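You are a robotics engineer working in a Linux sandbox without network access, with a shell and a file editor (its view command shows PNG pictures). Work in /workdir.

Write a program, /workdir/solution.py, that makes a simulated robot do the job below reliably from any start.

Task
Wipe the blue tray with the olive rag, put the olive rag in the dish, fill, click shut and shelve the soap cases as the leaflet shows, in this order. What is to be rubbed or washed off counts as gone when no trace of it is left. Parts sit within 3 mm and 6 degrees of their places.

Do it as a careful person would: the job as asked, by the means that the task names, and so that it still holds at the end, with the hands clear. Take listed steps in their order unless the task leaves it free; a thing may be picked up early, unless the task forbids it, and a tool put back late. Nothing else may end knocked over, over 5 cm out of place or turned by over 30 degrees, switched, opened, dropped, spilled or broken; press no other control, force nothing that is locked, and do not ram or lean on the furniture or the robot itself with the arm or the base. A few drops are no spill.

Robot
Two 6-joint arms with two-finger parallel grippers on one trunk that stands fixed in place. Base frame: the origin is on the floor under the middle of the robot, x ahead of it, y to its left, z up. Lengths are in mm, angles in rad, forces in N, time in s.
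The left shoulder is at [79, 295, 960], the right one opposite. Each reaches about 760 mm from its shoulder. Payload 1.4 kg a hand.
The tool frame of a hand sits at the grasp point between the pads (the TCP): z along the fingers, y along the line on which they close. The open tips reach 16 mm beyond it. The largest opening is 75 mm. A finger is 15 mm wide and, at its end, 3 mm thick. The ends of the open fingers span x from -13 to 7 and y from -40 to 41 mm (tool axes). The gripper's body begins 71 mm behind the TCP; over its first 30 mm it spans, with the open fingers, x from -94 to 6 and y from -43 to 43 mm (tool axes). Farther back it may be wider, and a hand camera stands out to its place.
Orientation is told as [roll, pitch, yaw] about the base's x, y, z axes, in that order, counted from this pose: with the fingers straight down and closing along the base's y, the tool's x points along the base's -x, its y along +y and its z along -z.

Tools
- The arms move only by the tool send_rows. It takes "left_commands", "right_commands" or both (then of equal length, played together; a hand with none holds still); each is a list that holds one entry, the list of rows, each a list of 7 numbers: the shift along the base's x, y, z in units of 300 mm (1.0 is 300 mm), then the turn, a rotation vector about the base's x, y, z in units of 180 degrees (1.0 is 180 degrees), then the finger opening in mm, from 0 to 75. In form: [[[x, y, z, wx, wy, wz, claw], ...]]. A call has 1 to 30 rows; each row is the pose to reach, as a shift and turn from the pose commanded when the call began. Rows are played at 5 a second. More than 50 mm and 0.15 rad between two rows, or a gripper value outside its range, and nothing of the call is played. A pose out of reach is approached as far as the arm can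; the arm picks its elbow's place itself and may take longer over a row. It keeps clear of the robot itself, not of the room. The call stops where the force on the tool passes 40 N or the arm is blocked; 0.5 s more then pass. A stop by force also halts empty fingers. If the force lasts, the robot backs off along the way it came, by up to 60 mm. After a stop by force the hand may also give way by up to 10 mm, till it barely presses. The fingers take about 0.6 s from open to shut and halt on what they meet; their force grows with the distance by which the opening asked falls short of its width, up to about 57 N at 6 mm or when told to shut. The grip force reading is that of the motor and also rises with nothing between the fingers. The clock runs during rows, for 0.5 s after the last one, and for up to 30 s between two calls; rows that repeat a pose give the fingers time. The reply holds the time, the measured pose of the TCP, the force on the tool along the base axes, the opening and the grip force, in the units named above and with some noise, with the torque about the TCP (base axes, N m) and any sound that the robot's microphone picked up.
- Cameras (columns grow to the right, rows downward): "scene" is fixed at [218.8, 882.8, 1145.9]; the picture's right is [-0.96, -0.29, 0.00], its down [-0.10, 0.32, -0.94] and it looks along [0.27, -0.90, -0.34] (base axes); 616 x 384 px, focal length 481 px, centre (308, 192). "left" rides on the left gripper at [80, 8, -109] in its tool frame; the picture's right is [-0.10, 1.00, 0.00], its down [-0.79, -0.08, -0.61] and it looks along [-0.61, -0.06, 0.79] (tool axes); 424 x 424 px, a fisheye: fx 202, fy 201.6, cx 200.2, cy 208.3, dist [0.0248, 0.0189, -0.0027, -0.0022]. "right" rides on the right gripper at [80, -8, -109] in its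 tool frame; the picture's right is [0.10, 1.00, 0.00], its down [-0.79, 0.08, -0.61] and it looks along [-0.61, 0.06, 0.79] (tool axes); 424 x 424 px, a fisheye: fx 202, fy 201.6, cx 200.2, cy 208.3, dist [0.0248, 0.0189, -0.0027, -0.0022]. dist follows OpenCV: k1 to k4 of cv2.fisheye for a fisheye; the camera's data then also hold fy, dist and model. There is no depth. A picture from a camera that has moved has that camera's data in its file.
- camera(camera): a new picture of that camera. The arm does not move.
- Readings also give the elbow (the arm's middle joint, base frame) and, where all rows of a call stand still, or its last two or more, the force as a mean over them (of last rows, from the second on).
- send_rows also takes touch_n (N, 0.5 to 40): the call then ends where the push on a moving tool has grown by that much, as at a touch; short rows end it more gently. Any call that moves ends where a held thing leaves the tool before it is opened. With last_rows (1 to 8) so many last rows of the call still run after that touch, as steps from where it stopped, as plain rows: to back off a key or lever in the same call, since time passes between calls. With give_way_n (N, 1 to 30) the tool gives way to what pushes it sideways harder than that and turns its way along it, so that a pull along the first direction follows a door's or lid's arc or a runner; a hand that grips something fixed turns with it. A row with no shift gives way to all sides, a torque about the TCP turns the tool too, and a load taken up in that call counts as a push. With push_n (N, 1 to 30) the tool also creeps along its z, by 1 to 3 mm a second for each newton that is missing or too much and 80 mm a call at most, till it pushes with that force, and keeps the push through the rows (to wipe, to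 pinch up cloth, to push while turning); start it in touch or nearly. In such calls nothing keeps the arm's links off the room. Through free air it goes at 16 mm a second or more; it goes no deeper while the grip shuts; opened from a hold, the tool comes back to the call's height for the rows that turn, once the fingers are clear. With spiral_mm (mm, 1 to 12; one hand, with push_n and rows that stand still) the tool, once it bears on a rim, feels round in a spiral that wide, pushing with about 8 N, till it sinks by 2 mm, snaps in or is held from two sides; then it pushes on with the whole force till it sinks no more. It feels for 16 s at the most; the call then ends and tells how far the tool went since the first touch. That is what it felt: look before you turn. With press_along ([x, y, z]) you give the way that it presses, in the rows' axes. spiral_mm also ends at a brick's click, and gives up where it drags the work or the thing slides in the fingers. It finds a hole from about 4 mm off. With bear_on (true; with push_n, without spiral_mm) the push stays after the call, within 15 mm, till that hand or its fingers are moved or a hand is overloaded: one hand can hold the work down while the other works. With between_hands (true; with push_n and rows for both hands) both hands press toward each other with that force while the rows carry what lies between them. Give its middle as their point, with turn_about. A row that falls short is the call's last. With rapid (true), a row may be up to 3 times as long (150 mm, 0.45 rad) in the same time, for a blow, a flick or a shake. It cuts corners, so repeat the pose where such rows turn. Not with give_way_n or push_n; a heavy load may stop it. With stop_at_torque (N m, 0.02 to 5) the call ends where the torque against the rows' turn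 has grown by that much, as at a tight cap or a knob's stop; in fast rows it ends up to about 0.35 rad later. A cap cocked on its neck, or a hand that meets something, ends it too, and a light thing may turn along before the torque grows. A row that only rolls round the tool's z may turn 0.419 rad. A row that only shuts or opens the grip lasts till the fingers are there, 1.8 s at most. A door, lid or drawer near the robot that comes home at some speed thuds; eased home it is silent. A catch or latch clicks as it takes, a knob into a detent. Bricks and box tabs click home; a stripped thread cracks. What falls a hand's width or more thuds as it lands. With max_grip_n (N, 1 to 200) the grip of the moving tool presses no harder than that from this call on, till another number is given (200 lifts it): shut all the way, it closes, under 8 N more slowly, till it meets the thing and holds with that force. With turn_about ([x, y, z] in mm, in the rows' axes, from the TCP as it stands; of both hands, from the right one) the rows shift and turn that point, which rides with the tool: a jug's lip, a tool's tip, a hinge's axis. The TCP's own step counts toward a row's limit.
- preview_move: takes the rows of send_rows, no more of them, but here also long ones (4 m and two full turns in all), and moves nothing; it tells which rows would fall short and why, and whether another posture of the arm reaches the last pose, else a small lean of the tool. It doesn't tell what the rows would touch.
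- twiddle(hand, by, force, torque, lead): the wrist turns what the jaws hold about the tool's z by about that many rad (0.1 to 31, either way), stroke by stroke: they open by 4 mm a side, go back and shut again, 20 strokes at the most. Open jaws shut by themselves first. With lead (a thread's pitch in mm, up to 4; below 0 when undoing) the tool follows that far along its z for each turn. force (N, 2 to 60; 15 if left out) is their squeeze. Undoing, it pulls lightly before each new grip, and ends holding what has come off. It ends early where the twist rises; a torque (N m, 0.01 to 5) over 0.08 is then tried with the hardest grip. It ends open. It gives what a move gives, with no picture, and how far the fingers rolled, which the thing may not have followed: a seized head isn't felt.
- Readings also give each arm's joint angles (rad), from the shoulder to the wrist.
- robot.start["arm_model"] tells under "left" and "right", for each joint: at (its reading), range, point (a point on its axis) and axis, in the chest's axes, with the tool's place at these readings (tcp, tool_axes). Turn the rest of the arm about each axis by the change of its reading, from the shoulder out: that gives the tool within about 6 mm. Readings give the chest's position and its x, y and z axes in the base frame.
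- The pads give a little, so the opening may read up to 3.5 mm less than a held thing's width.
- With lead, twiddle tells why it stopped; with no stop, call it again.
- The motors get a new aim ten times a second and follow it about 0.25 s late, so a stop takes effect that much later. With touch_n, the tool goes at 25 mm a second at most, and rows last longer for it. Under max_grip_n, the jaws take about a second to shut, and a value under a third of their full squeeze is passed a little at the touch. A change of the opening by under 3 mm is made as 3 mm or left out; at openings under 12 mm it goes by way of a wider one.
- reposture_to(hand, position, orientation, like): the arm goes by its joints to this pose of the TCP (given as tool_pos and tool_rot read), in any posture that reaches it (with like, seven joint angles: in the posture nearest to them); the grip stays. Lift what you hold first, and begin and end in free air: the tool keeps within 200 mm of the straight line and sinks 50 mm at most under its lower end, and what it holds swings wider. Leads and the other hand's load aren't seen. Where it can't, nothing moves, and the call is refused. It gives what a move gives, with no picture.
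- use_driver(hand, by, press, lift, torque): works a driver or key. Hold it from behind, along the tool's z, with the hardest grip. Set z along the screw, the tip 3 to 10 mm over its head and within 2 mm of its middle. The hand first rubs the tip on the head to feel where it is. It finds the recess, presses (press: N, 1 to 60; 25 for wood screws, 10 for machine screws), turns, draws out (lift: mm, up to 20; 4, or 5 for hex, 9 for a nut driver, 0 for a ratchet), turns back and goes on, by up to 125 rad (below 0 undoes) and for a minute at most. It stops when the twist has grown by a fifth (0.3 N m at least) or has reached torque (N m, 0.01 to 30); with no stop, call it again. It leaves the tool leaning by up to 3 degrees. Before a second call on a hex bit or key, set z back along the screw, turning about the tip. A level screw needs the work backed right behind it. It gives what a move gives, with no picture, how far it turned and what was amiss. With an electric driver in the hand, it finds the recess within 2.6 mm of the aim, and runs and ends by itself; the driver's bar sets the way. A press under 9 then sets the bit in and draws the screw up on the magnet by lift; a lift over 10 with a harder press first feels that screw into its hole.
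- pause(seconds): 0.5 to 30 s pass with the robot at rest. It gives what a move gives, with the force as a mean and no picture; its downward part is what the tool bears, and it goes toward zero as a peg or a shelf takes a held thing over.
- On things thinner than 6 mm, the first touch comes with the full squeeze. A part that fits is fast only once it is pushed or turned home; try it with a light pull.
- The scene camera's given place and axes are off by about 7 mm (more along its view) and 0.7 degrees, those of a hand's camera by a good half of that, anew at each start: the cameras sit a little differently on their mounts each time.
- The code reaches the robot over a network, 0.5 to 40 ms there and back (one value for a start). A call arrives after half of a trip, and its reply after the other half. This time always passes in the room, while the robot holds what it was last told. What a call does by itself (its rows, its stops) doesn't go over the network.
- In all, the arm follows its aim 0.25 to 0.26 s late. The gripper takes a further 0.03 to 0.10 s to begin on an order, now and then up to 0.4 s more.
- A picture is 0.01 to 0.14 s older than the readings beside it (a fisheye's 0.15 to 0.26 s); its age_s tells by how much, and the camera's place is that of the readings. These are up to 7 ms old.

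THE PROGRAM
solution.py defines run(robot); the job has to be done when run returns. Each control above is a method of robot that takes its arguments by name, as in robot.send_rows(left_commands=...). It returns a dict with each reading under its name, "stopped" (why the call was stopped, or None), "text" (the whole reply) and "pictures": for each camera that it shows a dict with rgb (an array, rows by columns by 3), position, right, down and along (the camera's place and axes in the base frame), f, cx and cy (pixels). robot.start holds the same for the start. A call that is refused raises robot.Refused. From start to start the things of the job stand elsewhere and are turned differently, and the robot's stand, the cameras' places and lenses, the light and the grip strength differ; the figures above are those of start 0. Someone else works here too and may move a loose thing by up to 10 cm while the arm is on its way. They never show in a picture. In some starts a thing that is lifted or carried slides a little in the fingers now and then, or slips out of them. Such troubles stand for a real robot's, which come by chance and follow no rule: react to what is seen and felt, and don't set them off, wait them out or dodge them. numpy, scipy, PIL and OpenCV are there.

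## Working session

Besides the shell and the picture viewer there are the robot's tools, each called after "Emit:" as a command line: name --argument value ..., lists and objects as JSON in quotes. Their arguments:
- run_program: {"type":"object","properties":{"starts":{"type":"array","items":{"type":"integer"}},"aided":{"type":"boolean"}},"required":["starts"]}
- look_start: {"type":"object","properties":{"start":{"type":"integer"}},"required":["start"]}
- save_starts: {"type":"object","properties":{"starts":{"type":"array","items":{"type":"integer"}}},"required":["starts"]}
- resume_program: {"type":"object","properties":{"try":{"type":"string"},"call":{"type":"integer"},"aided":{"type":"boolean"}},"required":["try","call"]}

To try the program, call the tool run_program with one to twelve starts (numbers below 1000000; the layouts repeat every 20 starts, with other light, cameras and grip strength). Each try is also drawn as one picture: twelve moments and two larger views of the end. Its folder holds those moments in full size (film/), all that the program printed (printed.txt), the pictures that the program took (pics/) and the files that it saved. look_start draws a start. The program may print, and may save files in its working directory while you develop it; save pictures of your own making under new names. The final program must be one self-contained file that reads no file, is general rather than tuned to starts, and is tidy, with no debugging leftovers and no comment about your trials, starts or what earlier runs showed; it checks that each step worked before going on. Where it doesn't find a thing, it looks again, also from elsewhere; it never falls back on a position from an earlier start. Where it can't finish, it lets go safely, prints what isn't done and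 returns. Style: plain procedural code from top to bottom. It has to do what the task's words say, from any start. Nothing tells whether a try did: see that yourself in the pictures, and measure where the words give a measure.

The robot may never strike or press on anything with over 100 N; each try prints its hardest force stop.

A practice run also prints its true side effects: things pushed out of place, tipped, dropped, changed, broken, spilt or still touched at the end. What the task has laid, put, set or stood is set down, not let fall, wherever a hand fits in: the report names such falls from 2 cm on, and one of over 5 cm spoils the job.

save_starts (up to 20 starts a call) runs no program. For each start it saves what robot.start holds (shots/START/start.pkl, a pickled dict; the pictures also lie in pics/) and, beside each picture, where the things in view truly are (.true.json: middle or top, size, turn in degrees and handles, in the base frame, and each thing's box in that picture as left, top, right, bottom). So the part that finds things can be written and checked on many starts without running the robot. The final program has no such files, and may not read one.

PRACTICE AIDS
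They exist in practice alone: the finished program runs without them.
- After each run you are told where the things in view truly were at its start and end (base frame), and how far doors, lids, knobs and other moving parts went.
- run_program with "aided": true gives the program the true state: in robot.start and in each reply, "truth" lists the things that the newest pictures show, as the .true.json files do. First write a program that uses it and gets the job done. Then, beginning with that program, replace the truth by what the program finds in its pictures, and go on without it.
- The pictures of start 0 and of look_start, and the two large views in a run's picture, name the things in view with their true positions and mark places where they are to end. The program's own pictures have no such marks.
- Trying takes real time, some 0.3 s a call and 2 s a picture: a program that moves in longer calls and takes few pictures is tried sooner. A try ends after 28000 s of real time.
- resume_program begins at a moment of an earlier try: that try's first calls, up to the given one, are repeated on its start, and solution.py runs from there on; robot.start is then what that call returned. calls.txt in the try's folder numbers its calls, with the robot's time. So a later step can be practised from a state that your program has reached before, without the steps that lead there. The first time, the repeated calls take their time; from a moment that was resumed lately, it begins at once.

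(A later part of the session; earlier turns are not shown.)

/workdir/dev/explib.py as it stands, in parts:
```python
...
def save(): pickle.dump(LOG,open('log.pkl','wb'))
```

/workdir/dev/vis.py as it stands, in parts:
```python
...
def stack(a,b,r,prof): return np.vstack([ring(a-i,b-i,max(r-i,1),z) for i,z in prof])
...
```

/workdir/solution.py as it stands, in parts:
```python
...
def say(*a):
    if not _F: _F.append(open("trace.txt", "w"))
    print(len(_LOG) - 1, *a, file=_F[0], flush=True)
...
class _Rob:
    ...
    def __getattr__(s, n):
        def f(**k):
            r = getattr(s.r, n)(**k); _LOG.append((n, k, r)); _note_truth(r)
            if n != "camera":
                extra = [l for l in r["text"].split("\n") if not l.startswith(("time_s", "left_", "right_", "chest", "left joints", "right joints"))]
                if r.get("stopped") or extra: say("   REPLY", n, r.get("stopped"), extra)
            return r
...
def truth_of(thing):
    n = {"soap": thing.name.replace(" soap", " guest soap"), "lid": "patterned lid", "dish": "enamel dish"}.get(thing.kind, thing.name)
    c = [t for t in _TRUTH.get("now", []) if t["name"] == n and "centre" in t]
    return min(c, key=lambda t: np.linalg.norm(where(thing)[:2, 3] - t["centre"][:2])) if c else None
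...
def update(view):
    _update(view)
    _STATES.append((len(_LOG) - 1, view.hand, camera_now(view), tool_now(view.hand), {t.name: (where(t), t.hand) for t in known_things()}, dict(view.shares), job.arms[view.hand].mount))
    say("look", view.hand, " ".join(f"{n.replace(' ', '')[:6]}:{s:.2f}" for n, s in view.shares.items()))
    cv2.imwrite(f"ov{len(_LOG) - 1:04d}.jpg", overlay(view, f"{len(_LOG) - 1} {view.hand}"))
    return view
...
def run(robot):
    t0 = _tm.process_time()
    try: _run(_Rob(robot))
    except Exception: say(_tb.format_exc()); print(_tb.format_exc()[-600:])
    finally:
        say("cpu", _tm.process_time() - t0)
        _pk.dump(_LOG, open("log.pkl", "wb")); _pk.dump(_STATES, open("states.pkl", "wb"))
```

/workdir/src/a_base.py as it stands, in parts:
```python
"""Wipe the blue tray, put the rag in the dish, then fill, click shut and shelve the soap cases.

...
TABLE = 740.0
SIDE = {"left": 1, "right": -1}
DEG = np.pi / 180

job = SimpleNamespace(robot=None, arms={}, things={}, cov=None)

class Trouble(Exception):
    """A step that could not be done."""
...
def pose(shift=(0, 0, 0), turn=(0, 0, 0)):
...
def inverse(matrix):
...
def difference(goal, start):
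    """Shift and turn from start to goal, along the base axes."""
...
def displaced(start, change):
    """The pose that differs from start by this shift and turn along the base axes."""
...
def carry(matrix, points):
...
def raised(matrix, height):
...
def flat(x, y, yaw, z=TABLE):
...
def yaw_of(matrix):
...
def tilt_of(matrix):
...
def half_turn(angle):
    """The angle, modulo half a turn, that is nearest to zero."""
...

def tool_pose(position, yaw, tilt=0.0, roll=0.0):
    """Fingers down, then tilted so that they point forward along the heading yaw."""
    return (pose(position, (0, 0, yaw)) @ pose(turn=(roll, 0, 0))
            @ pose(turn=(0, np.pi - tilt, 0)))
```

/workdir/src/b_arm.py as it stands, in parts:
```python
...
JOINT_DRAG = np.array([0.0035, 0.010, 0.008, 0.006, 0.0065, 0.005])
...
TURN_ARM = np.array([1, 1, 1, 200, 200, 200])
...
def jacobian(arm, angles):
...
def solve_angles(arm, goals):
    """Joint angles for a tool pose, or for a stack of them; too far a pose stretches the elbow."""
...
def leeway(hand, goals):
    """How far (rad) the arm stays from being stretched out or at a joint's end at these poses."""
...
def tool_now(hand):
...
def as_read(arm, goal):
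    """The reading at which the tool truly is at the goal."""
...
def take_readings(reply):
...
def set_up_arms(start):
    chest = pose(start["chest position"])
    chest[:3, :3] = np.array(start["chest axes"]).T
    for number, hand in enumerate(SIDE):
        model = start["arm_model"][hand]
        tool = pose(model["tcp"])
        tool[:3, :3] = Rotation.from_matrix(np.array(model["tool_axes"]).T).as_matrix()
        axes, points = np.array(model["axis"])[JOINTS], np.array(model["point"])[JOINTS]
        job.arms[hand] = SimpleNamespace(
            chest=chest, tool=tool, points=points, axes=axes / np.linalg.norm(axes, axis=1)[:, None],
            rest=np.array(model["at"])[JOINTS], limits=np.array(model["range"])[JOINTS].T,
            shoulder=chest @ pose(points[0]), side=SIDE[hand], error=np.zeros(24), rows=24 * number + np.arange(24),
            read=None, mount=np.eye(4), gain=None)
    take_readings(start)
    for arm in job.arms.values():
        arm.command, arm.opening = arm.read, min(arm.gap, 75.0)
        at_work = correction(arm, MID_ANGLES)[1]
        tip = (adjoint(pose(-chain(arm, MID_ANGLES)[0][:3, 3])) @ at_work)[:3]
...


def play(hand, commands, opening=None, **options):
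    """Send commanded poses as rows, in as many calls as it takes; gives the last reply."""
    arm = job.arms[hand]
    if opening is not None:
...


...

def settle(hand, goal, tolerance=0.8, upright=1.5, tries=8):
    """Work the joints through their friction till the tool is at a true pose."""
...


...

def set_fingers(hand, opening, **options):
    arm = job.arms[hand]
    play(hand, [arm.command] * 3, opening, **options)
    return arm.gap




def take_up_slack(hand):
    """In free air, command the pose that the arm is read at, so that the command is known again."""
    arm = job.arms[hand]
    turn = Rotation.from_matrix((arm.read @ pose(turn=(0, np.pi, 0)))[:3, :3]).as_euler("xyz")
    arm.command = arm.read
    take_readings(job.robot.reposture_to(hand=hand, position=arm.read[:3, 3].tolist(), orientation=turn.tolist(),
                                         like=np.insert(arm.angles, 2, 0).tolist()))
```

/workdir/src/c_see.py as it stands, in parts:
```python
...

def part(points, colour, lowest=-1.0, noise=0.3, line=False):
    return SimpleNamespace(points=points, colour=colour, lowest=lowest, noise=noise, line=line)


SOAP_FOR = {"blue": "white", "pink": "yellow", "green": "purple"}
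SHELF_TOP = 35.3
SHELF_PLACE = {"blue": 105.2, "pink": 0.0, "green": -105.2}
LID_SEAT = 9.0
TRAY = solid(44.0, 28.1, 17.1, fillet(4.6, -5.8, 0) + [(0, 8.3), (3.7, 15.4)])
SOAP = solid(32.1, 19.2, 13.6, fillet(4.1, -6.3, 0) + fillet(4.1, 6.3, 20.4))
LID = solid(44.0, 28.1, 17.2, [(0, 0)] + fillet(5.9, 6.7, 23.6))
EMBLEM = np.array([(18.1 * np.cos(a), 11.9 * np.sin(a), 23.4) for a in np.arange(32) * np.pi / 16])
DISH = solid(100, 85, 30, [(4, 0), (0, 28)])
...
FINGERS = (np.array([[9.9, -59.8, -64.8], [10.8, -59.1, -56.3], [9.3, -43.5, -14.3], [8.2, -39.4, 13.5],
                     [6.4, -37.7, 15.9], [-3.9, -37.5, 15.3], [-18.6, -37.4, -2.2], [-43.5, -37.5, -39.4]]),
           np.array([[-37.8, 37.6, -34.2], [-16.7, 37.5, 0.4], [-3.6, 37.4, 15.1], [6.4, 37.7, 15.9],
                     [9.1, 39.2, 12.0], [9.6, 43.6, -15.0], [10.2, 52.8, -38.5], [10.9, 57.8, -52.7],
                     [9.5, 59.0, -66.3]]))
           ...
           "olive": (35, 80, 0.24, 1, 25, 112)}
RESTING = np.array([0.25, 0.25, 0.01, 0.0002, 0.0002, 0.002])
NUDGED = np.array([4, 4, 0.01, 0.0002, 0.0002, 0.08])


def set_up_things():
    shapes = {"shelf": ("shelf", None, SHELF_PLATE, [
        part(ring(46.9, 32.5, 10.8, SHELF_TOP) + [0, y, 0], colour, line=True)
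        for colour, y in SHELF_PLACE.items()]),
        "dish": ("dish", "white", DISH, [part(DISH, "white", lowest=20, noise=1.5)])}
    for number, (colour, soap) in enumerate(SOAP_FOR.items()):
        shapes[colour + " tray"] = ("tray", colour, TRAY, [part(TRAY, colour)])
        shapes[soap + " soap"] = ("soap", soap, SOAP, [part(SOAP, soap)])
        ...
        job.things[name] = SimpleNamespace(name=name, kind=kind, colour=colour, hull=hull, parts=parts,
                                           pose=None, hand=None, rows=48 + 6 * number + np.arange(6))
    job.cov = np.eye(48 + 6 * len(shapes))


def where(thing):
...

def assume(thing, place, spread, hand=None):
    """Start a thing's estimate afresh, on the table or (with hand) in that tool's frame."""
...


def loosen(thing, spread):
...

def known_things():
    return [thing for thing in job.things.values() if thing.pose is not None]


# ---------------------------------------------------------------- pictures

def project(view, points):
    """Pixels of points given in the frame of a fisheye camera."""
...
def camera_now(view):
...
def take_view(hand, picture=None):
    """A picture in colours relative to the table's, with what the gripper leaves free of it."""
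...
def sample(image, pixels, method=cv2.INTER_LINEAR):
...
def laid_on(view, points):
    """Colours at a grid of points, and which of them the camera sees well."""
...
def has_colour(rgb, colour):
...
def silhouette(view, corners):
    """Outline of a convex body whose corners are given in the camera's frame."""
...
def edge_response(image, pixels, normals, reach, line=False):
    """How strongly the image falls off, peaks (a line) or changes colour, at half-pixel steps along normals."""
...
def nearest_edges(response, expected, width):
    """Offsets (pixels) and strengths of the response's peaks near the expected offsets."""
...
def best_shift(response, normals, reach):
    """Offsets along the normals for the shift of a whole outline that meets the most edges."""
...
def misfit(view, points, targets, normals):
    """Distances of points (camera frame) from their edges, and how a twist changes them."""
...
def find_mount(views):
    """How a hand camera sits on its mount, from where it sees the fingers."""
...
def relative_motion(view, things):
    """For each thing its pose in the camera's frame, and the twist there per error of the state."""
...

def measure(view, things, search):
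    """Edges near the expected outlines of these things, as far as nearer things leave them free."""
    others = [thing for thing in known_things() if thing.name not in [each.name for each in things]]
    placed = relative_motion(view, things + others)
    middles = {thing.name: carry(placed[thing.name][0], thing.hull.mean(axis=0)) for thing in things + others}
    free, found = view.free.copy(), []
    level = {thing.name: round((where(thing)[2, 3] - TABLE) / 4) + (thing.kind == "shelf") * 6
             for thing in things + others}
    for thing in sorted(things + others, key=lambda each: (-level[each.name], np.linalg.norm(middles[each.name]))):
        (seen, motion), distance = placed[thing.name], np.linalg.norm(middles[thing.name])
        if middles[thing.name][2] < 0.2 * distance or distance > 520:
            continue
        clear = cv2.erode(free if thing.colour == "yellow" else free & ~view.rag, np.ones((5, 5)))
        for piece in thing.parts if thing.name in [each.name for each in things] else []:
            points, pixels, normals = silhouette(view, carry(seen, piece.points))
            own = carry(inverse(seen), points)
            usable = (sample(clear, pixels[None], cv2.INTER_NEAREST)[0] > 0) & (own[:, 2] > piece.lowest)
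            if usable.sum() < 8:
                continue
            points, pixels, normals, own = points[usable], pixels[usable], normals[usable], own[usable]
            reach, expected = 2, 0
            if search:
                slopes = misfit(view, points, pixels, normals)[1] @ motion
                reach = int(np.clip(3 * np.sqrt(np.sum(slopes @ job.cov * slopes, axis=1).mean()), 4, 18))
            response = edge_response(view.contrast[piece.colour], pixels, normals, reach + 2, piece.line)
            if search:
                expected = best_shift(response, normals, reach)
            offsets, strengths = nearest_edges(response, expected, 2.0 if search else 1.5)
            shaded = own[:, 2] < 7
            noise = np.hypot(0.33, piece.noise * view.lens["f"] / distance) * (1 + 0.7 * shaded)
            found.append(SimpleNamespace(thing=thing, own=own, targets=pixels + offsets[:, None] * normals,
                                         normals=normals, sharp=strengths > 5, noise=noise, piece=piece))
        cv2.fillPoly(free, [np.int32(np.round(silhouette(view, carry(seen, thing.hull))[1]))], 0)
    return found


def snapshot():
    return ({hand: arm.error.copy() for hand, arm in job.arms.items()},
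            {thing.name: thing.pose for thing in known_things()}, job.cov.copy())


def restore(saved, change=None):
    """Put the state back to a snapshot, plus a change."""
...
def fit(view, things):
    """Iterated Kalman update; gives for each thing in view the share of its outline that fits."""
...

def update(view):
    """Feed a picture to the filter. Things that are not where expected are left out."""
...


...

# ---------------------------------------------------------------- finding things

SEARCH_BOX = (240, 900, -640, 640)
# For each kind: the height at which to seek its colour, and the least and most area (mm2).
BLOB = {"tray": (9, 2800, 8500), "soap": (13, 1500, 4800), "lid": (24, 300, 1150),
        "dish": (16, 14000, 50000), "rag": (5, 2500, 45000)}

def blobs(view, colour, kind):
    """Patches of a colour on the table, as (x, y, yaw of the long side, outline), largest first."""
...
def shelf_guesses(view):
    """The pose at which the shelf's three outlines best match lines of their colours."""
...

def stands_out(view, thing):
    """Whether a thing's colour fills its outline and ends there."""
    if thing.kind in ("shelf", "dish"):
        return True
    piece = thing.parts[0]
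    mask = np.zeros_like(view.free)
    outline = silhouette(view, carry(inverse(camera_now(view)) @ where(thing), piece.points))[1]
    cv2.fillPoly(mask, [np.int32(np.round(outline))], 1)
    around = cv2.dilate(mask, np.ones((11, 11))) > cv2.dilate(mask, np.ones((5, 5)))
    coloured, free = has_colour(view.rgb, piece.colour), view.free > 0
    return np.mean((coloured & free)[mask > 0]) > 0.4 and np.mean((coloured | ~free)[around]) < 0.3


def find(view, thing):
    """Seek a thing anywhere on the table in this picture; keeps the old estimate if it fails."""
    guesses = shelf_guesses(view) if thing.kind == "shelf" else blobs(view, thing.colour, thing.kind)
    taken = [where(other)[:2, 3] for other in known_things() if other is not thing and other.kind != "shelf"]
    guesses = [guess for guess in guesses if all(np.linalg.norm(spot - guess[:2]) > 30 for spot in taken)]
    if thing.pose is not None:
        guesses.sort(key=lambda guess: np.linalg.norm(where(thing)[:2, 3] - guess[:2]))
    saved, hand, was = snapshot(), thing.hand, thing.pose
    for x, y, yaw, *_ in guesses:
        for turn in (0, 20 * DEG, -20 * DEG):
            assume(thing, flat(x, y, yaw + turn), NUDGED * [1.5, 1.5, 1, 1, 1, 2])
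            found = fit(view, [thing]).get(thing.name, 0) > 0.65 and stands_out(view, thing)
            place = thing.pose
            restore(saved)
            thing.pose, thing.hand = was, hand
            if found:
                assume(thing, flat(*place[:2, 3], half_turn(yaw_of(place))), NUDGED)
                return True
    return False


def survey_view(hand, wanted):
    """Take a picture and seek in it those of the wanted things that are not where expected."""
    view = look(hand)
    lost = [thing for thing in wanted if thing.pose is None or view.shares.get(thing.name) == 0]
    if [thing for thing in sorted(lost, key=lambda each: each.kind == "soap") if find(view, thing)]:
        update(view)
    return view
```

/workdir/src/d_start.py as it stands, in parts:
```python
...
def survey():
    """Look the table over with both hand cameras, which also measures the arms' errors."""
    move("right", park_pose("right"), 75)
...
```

View /workdir/view/s.png

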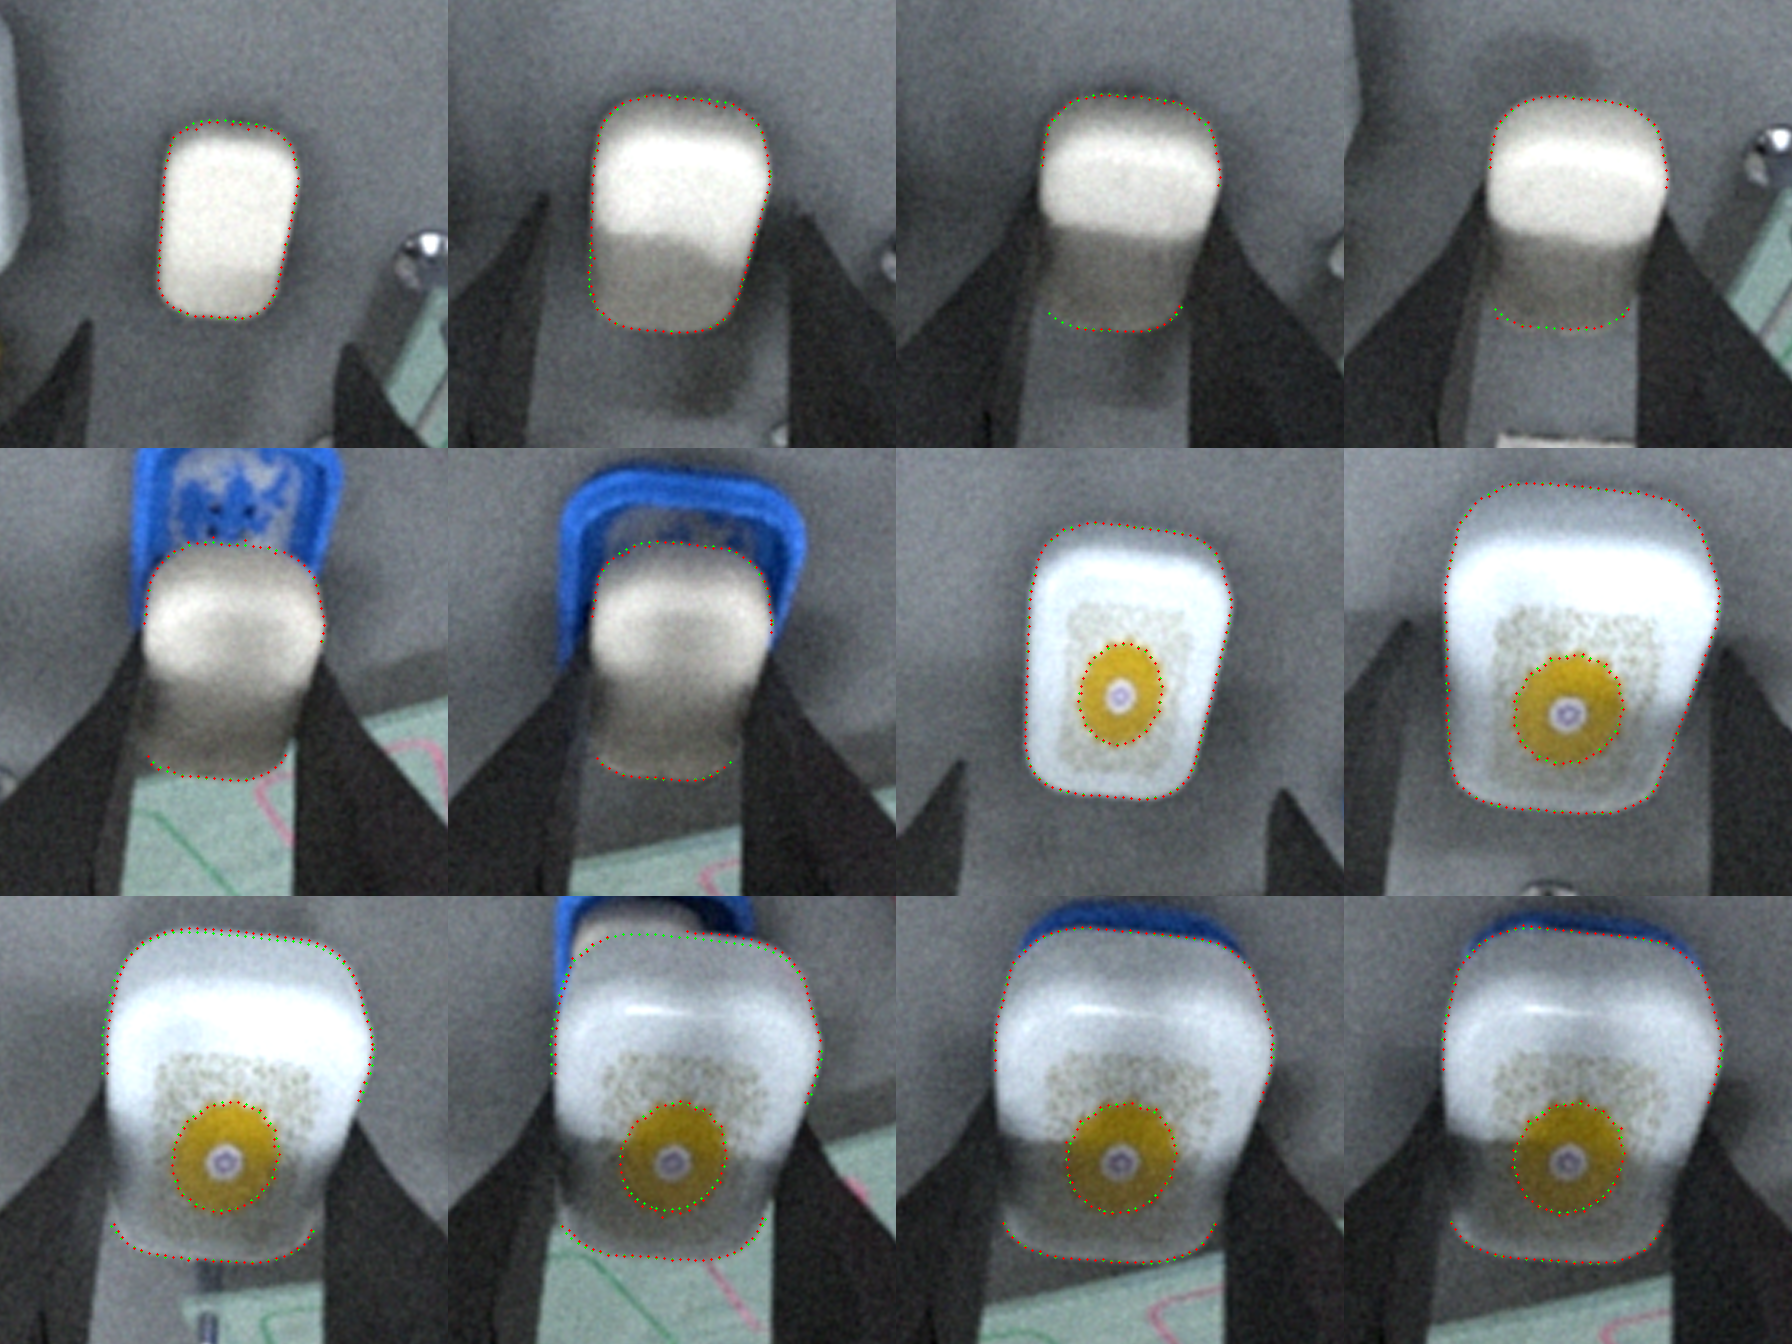

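```bash
cd /workdir; python3 - <<'EOF'
p='/workdir/src/c_see.py'
s=open(p).read()
s=s.replace("LID_SEAT = 9.0\n","TRAY_FLOOR, TRAY_RIM, LID_SEAT = 2.6, 16.0, 10.0\n")
s=s.replace('''RESTING = np''','''# Spreads of a thing's pose, in its own frame: what it may do between pictures, and after a mishap.
RESTING = np''')
s=s.replace('''NUDGED = np.array([4, 4, 0.01, 0.0002, 0.0002, 0.08])
''','''HELD = np.array([0.4, 0.1, 0.4, 0.002, 0.008, 0.002])
NUDGED = np.array([5, 5, 0.01, 0.0002, 0.0002, 0.12])
SLIPPED = np.array([5, 0.7, 5, 0.03, 0.12, 0.03])
TUMBLED = np.array([6, 6, 6, 0.15, 0.15, 0.15])
''')
s=s.replace('''pose=None, hand=None, rows=48 + 6 * number + np.arange(6))''','''pose=None, hand=None, lost=True, rows=48 + 6 * number + np.arange(6))''')
s=s.replace('''def known_things():
    return [thing for thing in job.things.values() if thing.pose is not None]
''','''def known_things(but=()):
    left_out = [thing.name for thing in but]
    return [thing for thing in job.things.values() if thing.pose is not None and thing.name not in left_out]
''')
a=s.index('def measure'); b=s.index('def snapshot')
s=s[:a]+'''def measure(view, things, search):
    """Edges near the expected outlines of these things, as far as nearer things leave them free."""
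    placed = relative_motion(view, known_things())
    middles = {thing.name: carry(placed[thing.name][0], thing.hull.mean(axis=0)) for thing in known_things()}
    levels = {thing.name: round((where(thing)[2, 3] - TABLE) / 4) + 6 * (thing.kind == "shelf")
              for thing in known_things()}
    free, found = view.free.copy(), []
    for name in sorted(placed, key=lambda name: (-levels[name], np.linalg.norm(middles[name]))):
        thing, (seen, motion), distance = job.things[name], placed[name], np.linalg.norm(middles[name])
        if middles[name][2] < 0.2 * distance or distance > 520:
            continue
        squeeze = [1, min(1, (job.arms[thing.hand].gap + 0.7) / WIDTH[thing.kind]) if thing.hand else 1, 1]
        lowest = 20 if thing.kind == "dish" else 8 if is_laid(thing) else -1
        for piece in thing.parts if name in [each.name for each in things] else []:
            clear = cv2.erode(free if piece.colour == "yellow" else free & ~view.rag, np.ones((5, 5)))
            points, pixels, normals = silhouette(view, carry(seen, piece.points * squeeze))
            cv2.fillPoly(free, [np.int32(np.round(pixels))], 0)
            own = carry(inverse(seen), points)
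            usable = (sample(clear, pixels[None], cv2.INTER_NEAREST)[0] > 0) & (own[:, 2] > lowest)
            if usable.sum() < 8:
                continue
            points, pixels, normals, own = points[usable], pixels[usable], normals[usable], own[usable]
            reach, expected = 2, 0
            if search:
                slopes = misfit(view, points, pixels, normals)[1] @ motion
                reach = int(np.clip(3 * np.sqrt(np.sum(slopes @ job.cov * slopes, axis=1).mean()), 4, 18))
            response = edge_response(view.contrast[piece.colour], pixels, normals, reach + 2, thing.kind == "shelf")
            if search:
                expected = best_shift(response, normals, reach)
            offsets, strengths = nearest_edges(response, expected, 2.0 if search else 1.5)
            shaded = (own[:, 2] < 7) & (not thing.hand)
            noise = np.hypot(0.33, piece.noise * view.lens["f"] / distance) * (1 + 0.7 * shaded)
            found.append(SimpleNamespace(thing=thing, own=own, targets=pixels + offsets[:, None] * normals,
                                         normals=normals, sharp=strengths > 5, noise=noise, piece=piece))
        cv2.fillPoly(free, [np.int32(np.round(silhouette(view, carry(seen, thing.hull))[1]))], 0)
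    return found


'''+s[b:]
s=s.replace('''def part(points, colour, lowest=-1.0, noise=0.3, line=False):
    return SimpleNamespace(points=points, colour=colour, lowest=lowest, noise=noise, line=line)''','''def part(points, colour, noise=0.3):
    return SimpleNamespace(points=points, colour=colour, noise=noise)''')
s=s.replace(", colour, line=True)",", colour)").replace('part(DISH, "white", lowest=20, noise=1.5)','part(DISH, "white", noise=1.5)')
s=s.replace('''TRAY = solid''','''WIDTH = {"tray": 56, "soap": 38, "lid": 56, "case": 56}
TRAY = solid''')
s=s.replace('''def assume(thing''','''def is_laid(thing):
    """Whether this is a soap that lies in a tray."""
    return thing.kind == "soap" and not thing.hand and thing.pose[2, 3] > TABLE + 1


def assume(thing''')
a=s.index('def update(view)'); b=s.index('# ---------------------------------------------------------------- finding things')
s=s[:a]+s[b:]
s=s.replace('''SEARCH_BOX = (240, 900, -640, 640)''','''SEARCH_BOX = (240, 900, -640, 640)''').replace('''"lid": (24, 300, 1150),
        "dish"''','''"lid": (24, 300, 1150),
        "case": (34, 300, 1500), "dish"''')
a=s.index('def stands_out')
s=s[:a]+'''def stands_out(view, thing):
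    """Whether a thing's colour fills its outline and ends there."""
    if thing.kind in ("shelf", "dish") or thing.hand:
        return True
    piece = thing.parts[0]
    mask = np.zeros_like(view.free)
    outline = silhouette(view, carry(inverse(camera_now(view)) @ thing.pose, piece.points))[1]
    cv2.fillPoly(mask, [np.int32(np.round(outline))], 1)
    around = cv2.dilate(mask, np.ones((11, 11))) > cv2.dilate(mask, np.ones((5, 5)))
    coloured, free = has_colour(view.rgb, piece.colour), view.free > 0
    return np.mean((coloured & free)[mask > 0]) > 0.3 and np.mean((coloured | ~free)[around]) < 0.3


def resting_height(thing, x, y):
    """The height of what a thing at this place would stand on."""
    for other in known_things(but=[thing]):
        own = np.abs(carry(inverse(where(other)), (x, y, TABLE)))
        if other.kind == "shelf" and own[0] < 60 and own[1] < 165:
            return TABLE + SHELF_TOP
        if other.kind == "tray" and thing.kind == "soap" and own[0] < 16 and own[1] < 12:
            return TABLE + TRAY_FLOOR
    return TABLE


def guesses_for(view, thing, anyhow):
    """Poses and spreads from which to seek a thing's outline; with anyhow also tumbled ones."""
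    if thing.hand:
        return [(thing.pose @ pose(turn=(0, pitch, 0)), SLIPPED) for pitch in (0, 0.25, -0.25, 0.5, -0.5)]
    spots = shelf_guesses(view) if thing.kind == "shelf" else blobs(view, thing.parts[0].colour, thing.kind)
    taken = [where(other)[:2, 3] for other in known_things(but=[thing]) if not other.lost and other.kind != "shelf"
             and not ({thing.kind, other.kind} == {"soap", "tray"} and job.wiped)]
    spots = [spot for spot in spots if all(np.linalg.norm(place - spot[:2]) > 30 for place in taken)]
    guesses = []
    if thing.pose is not None:
        spots.sort(key=lambda spot: np.linalg.norm(thing.pose[:2, 3] - spot[:2]))
        guesses.append((thing.pose, NUDGED))
    for x, y, yaw, *_ in spots:
        z = TABLE if thing.kind in ("shelf", "dish") else resting_height(thing, x, y)
        guesses += [(flat(x, y, yaw + turn * DEG, z), NUDGED * [1.2, 1.2, 1, 1, 1, 1]) for turn in (0, 20, -20)]
    return guesses


def find(view, thing, least, anyhow):
    """Seek a pose at which more than this share of a thing's outline fits; None if there is none."""
    saved, was, best = snapshot(), thing.pose, None
    for guess, spread in guesses_for(view, thing, anyhow):
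        assume(thing, guess, spread, thing.hand)
        share = fit(view, [thing]).get(thing.name, 0)
        if share > least and stands_out(view, thing):
            best, least = (thing.pose, spread), share
        restore(saved)
        thing.pose = was
        if best and least > 0.85:
            break
    return best


def update(view, anyhow=False):
    """Feed a picture to the filter, and seek in it the things that are not where expected."""
    for thing in known_things():
        loosen(thing, HELD if thing.hand else RESTING * (0.2 if thing.kind == "shelf" else 1))
    saved = snapshot()
    shares = fit(view, [thing for thing in known_things() if not thing.lost])
    doubtful = [thing for thing in job.things.values()
                if thing.lost or shares.get(thing.name, 1) < (0.85 if thing.hand else 0.75)]
    if doubtful:
        restore(saved)
        fit(view, known_things(but=doubtful))
        fresh = []
        for thing in sorted(doubtful, key=lambda each: each.kind == "soap"):
            found = find(view, thing, max(0.68, shares.get(thing.name, 0) + 0.1), anyhow)
            thing.lost = not found and shares.get(thing.name, 0) < 0.55
            if found:
                fresh.append((thing, *found))
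                assume(thing, *found, thing.hand)
        restore(saved)
        for thing, place, spread in fresh:
            assume(thing, place, spread, thing.hand)
        shares = fit(view, [thing for thing in known_things() if not thing.lost])
    view.shares = shares
    return view


def look(hand, anyhow=False):
    return update(take_view(hand), anyhow)


def sees(view, *things):
    return all(view.shares.get(thing.name, 0) >= 0.55 for thing in things)
'''
open(p,'w').write(s)

p='/workdir/src/a_base.py'
s=open(p).read()
s=s.replace("things={}, cov=None)","things={}, cov=None, wiped=False)")
s=s.replace('''def tool_pose(''','''def turned_toward(place, yaw):
    """Of the two ways round in which a thing fills a place, the one nearer to this heading."""
    return place if np.cos(yaw_of(place) - yaw) > 0 else place @ pose(turn=(0, 0, np.pi))


def heading_of(tool):
    return np.arctan2(-tool[0, 1], tool[1, 1])


def between(start, goal, share):
    """A tool pose on the way from start to goal; the hand never turns round by its back."""
    swing = np.r_[0, 0, 0, 0, 0, heading_of(goal) - heading_of(start)]
    rest = difference(displaced(goal, -swing), start)
    return displaced(displaced(start, share * rest), share * swing)


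def tool_pose(''')
s=s.replace('''def tool_pose(position, yaw, tilt=0.0, roll=0.0):
    """Fingers down, then tilted so that they point forward along the heading yaw."""
    return (pose(position, (0, 0, yaw)) @ pose(turn=(roll, 0, 0))
            @ pose(turn=(0, np.pi - tilt, 0)))''','''def tool_pose(position, heading, tilt=0.0):
    """Fingers down, then tilted so that they point forward along the heading."""
    return pose(position, (0, 0, heading)) @ pose(turn=(0, np.pi - tilt, 0))''')
open(p,'w').write(s)

p='/workdir/src/b_arm.py'
s=open(p).read()
a=s.index('def play('); b=s.index('def settle')
s=s[:a]+'''def take_up_slack(hand):
    """Command the pose at which the arm is read, so that its command is known again."""
    arm = job.arms[hand]
    turn = Rotation.from_matrix((arm.read @ pose(turn=(0, np.pi, 0)))[:3, :3]).as_euler("xyz")
    arm.command = arm.read
    try:
        take_readings(job.robot.reposture_to(hand=hand, position=arm.read[:3, 3].tolist(),
                                             orientation=turn.tolist(), like=np.insert(arm.angles, 2, 0).tolist()))
    except job.robot.Refused:
        pass


def play(hand, commands, opening=None, **options):
    """Send commanded poses as rows, in as many calls as it takes; tells whether all were played."""
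    arm = job.arms[hand]
    if opening is not None:
        arm.opening = float(np.clip(opening, 0, 75))
    poses, last = [], arm.command
    for command in commands:
        change = difference(command, last)
        count = int(max(np.linalg.norm(change[:3]) / 48, np.linalg.norm(change[3:]) / 0.14)) + 1
        poses += [displaced(last, change * (step + 1) / count) for step in range(count)]
        last = command
    for first in range(0, len(poses), 20):
        batch = poses[first:first + 20]
        rows = [[*(difference(command, arm.command) / ([300] * 3 + [np.pi] * 3)).tolist(), arm.opening]
                for command in batch]
        reply = take_readings(job.robot.send_rows(**{hand + "_commands": [rows]}, **options))
        arm.command = batch[-1]
        arm.heard = reply["text"].partition("heard:")[2].partition("\\n")[0]
        if reply["stopped"] or "out of reach" in reply["text"]:
            take_up_slack(hand)
        if reply["stopped"]:
            return False
    return True


def move(hand, goal, opening=None, step=35.0):
    """Go straight to a true tool pose, leading each joint by the drag of its friction."""
    arm = job.arms[hand]
    goal = as_read(arm, goal)
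    change = difference(goal, arm.read)
    count = int(max(np.linalg.norm(change[:3]), 300 * np.linalg.norm(change[3:])) / step) + 2
    commands, angles = [], solve_angles(arm, arm.read)
    for share in np.sin(np.linspace(0, np.pi / 2, count + 1)[1:]) ** 1.5:
        read = between(arm.read, goal, share)
        before, angles = angles, solve_angles(arm, read)
        lead = JOINT_DRAG * np.tanh((angles - before) * count / 0.006)
        commands.append(displaced(read, jacobian(arm, angles)[1] @ lead))
    return play(hand, commands + commands[-1:], opening)


'''+s[b:]
a=s.index('def set_fingers')
s=s[:a]+'''def set_fingers(hand, opening, **options):
    """Work the fingers with the arm slack, so that their jolt doesn't shift it."""
    arm = job.arms[hand]
    play(hand, [arm.read] * 2)
    play(hand, [arm.command] * 2, opening, **options)
    return arm.gap


'''
s=s.replace("read=None, mount=np.eye(4), gain=None)","read=None, mount=np.eye(4), gain=None, heard=\"\")")
open(p,'w').write(s)
EOF
cat > src/d_plan.py <<'EOF'
# ---------------------------------------------------------------- planning

# How far above a thing's underside the fingertips take it, and with what force.
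GRIPS = {"tray": (3.5, 10), "soap": (9.0, 12), "laid soap": (14.8, 8), "lid": (6.0, 9), "case": (4.0, 14)}
GRIP_CHOICES = [(tilt, along) for tilt in range(0, 51, 5) for along in (0, -7, -14)]
BOTH_WAYS = np.array([np.eye(4), pose(turn=(0, 0, np.pi))])
FINGERTIPS = np.array([(6.4, 0, 15.9), (-3.9, 0, 15.3)])


def hand_points(hand, opening):
    """Points on the fingers, the gripper's body and the camera, and the room that each needs."""
    fingers = np.vstack([np.linspace(edge[:-1], edge[1:], 2, endpoint=False).reshape(-1, 3) for edge in FINGERS])
    fingers[:, 1] -= np.sign(fingers[:, 1]) * (75 - opening) / 2
    body = [(x, y, -71) for x in (-94, -44, 6) for y in (-43, 0, 43)]
    camera = [(x, 8 * SIDE[hand], -109) for x in (30, 55, 80)]
    return np.vstack([fingers, body, camera]), np.r_[[0] * len(fingers), [3] * len(body), 12, 12, 22]


def distance_to(thing, points):
    """Distances of points from the block that a thing takes up."""
    own, size = carry(inverse(thing.pose), points), thing.hull.max(axis=0)
    radius = 0 if thing.kind == "shelf" else 14
    aside = np.linalg.norm(np.maximum(np.abs(own[..., :2]) - size[:2] + radius, 0), axis=-1)
    rails = (thing.kind == "shelf") & ((np.abs(own[..., 1]) > 154) | (own[..., 0] > 52))
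    return np.hypot(np.maximum(aside - radius, 0), np.maximum(own[..., 2] - size[2] - 17 * rails, 0))


def room_around(points, ignored):
    standing = [thing for thing in known_things(but=ignored) if not thing.hand]
    return np.min([distance_to(thing, points) for thing in standing], axis=0)


def placed_points(places, points):
    return points @ np.swapaxes(places[..., :3, :3], -1, -2) + places[..., None, :3, 3]


def clearance(hand, tools, opening, ignored=(), load=np.zeros((0, 3))):
    """Least distance of the hand and its load, at each of these poses, from what is around."""
    points, room = hand_points(hand, opening)
    points, room = placed_points(tools, np.vstack([points, load])), np.r_[room, np.zeros(len(load))]
    over_table = np.where(room > 0, points[..., 2] - TABLE, np.inf)
    return (np.minimum(over_table, room_around(points, ignored)) - room).min(axis=-1)


def footprint(thing):
    half = thing.hull.max(axis=0) - 2
    return np.array([(x * half[0], y * half[1], 0) for x in np.linspace(-1, 1, 5) for y in (-1, 0, 1)])


def grip_poses(grip):
    """The tool's pose in a thing's frame for each choice of tilt and offset along the thing."""
    tools = np.array([tool_pose((0, 0, 0), 0, tilt * DEG) for tilt, _ in GRIP_CHOICES])
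    tools[:, 2, 3] = GRIPS[grip][0] - placed_points(tools, FINGERTIPS)[..., 2].min(axis=1)
    tools[:, 0, 3] = [along for _, along in GRIP_CHOICES] - 10 * tools[:, 0, 2]
    return tools


def grip_costs(grip, places, ignored):
    """Cost by place, hand, grip choice and way round; with ignored as None only reach counts."""
    tools = np.reshape(places, (-1, 1, 1, 4, 4)) @ BOTH_WAYS @ grip_poses(grip)[:, None]
    awkward = np.array([[abs(tilt - 10) / 2 - 0.7 * along] for tilt, along in GRIP_CHOICES])
    costs = []
    for hand in SIDE:
        spare = np.minimum(leeway(hand, tools), leeway(hand, raised(tools, 50)))
        cost = np.where(spare > 0, awkward + 60 * np.maximum(0.12 - spare, 0), np.inf)
        if ignored is not None:
            room = clearance(hand, tools[spare > 0], WIDTH[grip.split()[-1]] + 10, ignored)
            cost[spare > 0] += np.where(room > 1, 4 * np.maximum(8 - room, 0), np.inf)
        costs.append(cost)
    return np.stack(costs, axis=1)


def route_costs(grip, starts, goals, ignored):
    """Cost of the best single grip that takes a thing from each start to each goal."""
    return sum(grip_costs(grip, places, ignored).min(axis=-1) for places in (starts, goals)).min(axis=(1, 2))


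def grip_of(thing):
    return "laid soap" if is_laid(thing) else thing.kind


def level(thing):
    """A thing's pose as if it lay level, with its middle where it is."""
    middle = thing.hull[:, 2].max() / 2
    x, y, z = carry(where(thing), (0, 0, middle))
    return flat(x, y, yaw_of(where(thing)), z - middle)


def contents_and_base(thing):
    """The thing with whatever it lies in or holds, none of which is in the way of gripping it."""
    return [other for other in known_things() if other.kind != "shelf"
            and np.linalg.norm(where(other)[:2, 3] - where(thing)[:2, 3]) < 20]


def plan_move(thing, goal, ignored):
    """The hand, the grip and the hand's headings at both ends for taking a thing to a goal, or None."""
    places = np.array([level(thing), goal])
    costs = grip_costs(grip_of(thing), places, contents_and_base(thing) + ignored)
    total = costs.min(axis=-1).sum(axis=0)
    if not np.isfinite(total.min()):
        return None
    hand, choice = np.unravel_index(np.argmin(total), total.shape)
    headings = [yaw_of(place) for place in places @ BOTH_WAYS[costs[:, hand, choice].argmin(axis=-1)]]
    return SimpleNamespace(hand=list(SIDE)[hand], grip=grip_poses(grip_of(thing))[choice], cost=total.min(),
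                           start=headings[0], end=headings[1])


def best_spot(thing, cost_from_there):
    """The free spot on the table that is best for a thing to be taken to, and its cost."""
    spots = np.array([flat(x, y, yaw * DEG) for x in range(385, 530, 16) for y in range(-420, 421, 14)
                      for yaw in range(-60, 61, 15)])
    ignored, outlines = contents_and_base(thing), placed_points(spots, footprint(thing))
    room = room_around(outlines, ignored).min(axis=-1)
    if job.rag is not None:
        room = np.minimum(room, np.linalg.norm(outlines[..., :2] - job.rag, axis=-1).min(axis=-1) - 85)
    spots, cramped = spots[room > 10], 1.5 * np.maximum(30 - room[room > 10], 0)
    for obstacles in (None, ignored):
        costs = cramped + route_costs(grip_of(thing), level(thing), spots, obstacles) + cost_from_there(spots, obstacles)
        order = np.argsort(costs)[:60]
        spots, cramped, costs = spots[order], cramped[order], costs[order]
    return spots[0], costs[0]


def reaching(hand, point, most_tilt=50):
    """The steepest tool pose, heading away from the shoulder, that brings the fingertips to a point."""
    offset = np.subtract(point[:2], job.arms[hand].shoulder[:2, 3])
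    for tilt in range(0, most_tilt + 1, 5):
        tool = tool_pose(point, np.arctan2(offset[1], offset[0]), tilt * DEG) @ pose((0, 0, -16))
        if min(leeway(hand, tool), leeway(hand, raised(tool, 80))) > 0.04:
            break
    return tool


# ---------------------------------------------------------------- getting about

LOOKOUTS = ((500, 290, 950, 20), (500, 130, 930, 25), (440, 60, 870, 15), (400, 300, 900, 5),
            (620, 250, 920, 35), (480, 460, 920, 15), (560, 60, 900, 40))


def held_by(hand):
    return next((thing for thing in known_things() if thing.hand == hand), None)


def travel(hand, goal, opening=None, lowest=45):
    """Go to a tool pose, just high enough to pass over whatever stands in the way."""
    other = "left" if hand == "right" else "right"
    if SIDE[other] * tool_now(other)[1, 3] < 330 or tool_now(other)[0, 3] > 350:
        go_over(other, tool_pose((300, 400 * SIDE[other], 950), 0), None, 130)
    return go_over(hand, goal, opening, lowest)


def go_over(hand, goal, opening, lowest):
    start, thing = tool_now(hand), held_by(hand)
    load = carry(thing.pose, footprint(thing)) if thing else np.zeros((0, 3))
    for height in np.arange(TABLE + lowest, TABLE + 220, 8):
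        ends = [raised(end, max(height - end[2, 3], 0)) for end in (start, goal)]
        path = np.array([between(*ends, share) for share in np.linspace(0, 1, 25)])
        if clearance(hand, path, job.arms[hand].gap, (), load).min() > 14:
            break
    step = 24 if thing else 35
    if height > start[2, 3] + 4 and not move(hand, ends[0], step=step):
        return False
    if height > goal[2, 3] + 4 and not move(hand, ends[1], opening, step):
        return False
    return move(hand, goal, opening, step)


def lookout(hand, x, y, z, tilt):
    shoulder = job.arms[hand].shoulder
    y *= SIDE[hand]
    return tool_pose((x, y, z), 0.6 * np.arctan2(y - shoulder[1, 3], x - shoulder[0, 3]), tilt * DEG)


def survey():
    """Look the table over with both hand cameras, which also measures the arms' errors."""
    for hand in SIDE:
        views = [take_view(hand, job.robot.start["pictures"][hand])] if hand == "left" else []
        move("right", tool_pose((300, -400, 950), 0), 75)
        for place in LOOKOUTS[:4]:
            move(hand, lookout(hand, *place), 75)
            views.append(take_view(hand))
            find_mount(views[-3:])
            update(views[-1])
        move(hand, tool_pose((300, 400 * SIDE[hand], 950), 0))
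    for thing in job.things.values():
        if thing.lost:
            locate(thing)


def free_hands(y):
    """The hands that hold nothing, the one nearer to this y first."""
    return sorted((hand for hand in SIDE if job.arms[hand].opening > 0), key=lambda hand: -SIDE[hand] * y)


def view_from_above(hand, point):
    """A tool pose from which the hand's camera has a near, steep view of a point."""
    offset = np.subtract(point[:2], job.arms[hand].shoulder[:2, 3])
    ahead = offset / np.linalg.norm(offset)
    distance = min(np.linalg.norm(offset) + 25, 610)
    return reaching(hand, (*(point[:2] - offset + distance * ahead), point[2] + 75), 40)


def search_views(last):
    """Pictures from over a thing's last known place, then from all round the table."""
    hands = free_hands(0 if last is None else last[1])
    if last is not None:
        for hand in hands:
            if np.linalg.norm(last[:2] - job.arms[hand].shoulder[:2, 3]) < 760:
                travel(hand, view_from_above(hand, last), 75)
                yield look(hand)
    for hand in hands:
        for place in LOOKOUTS:
            travel(hand, lookout(hand, *place), 75)
            yield look(hand, anyhow=True)


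def locate(thing):
    """Get a fresh sight of a thing, wherever it is."""
    for view in search_views(None if thing.pose is None else thing.pose[:3, 3]):
        if sees(view, thing):
            return view
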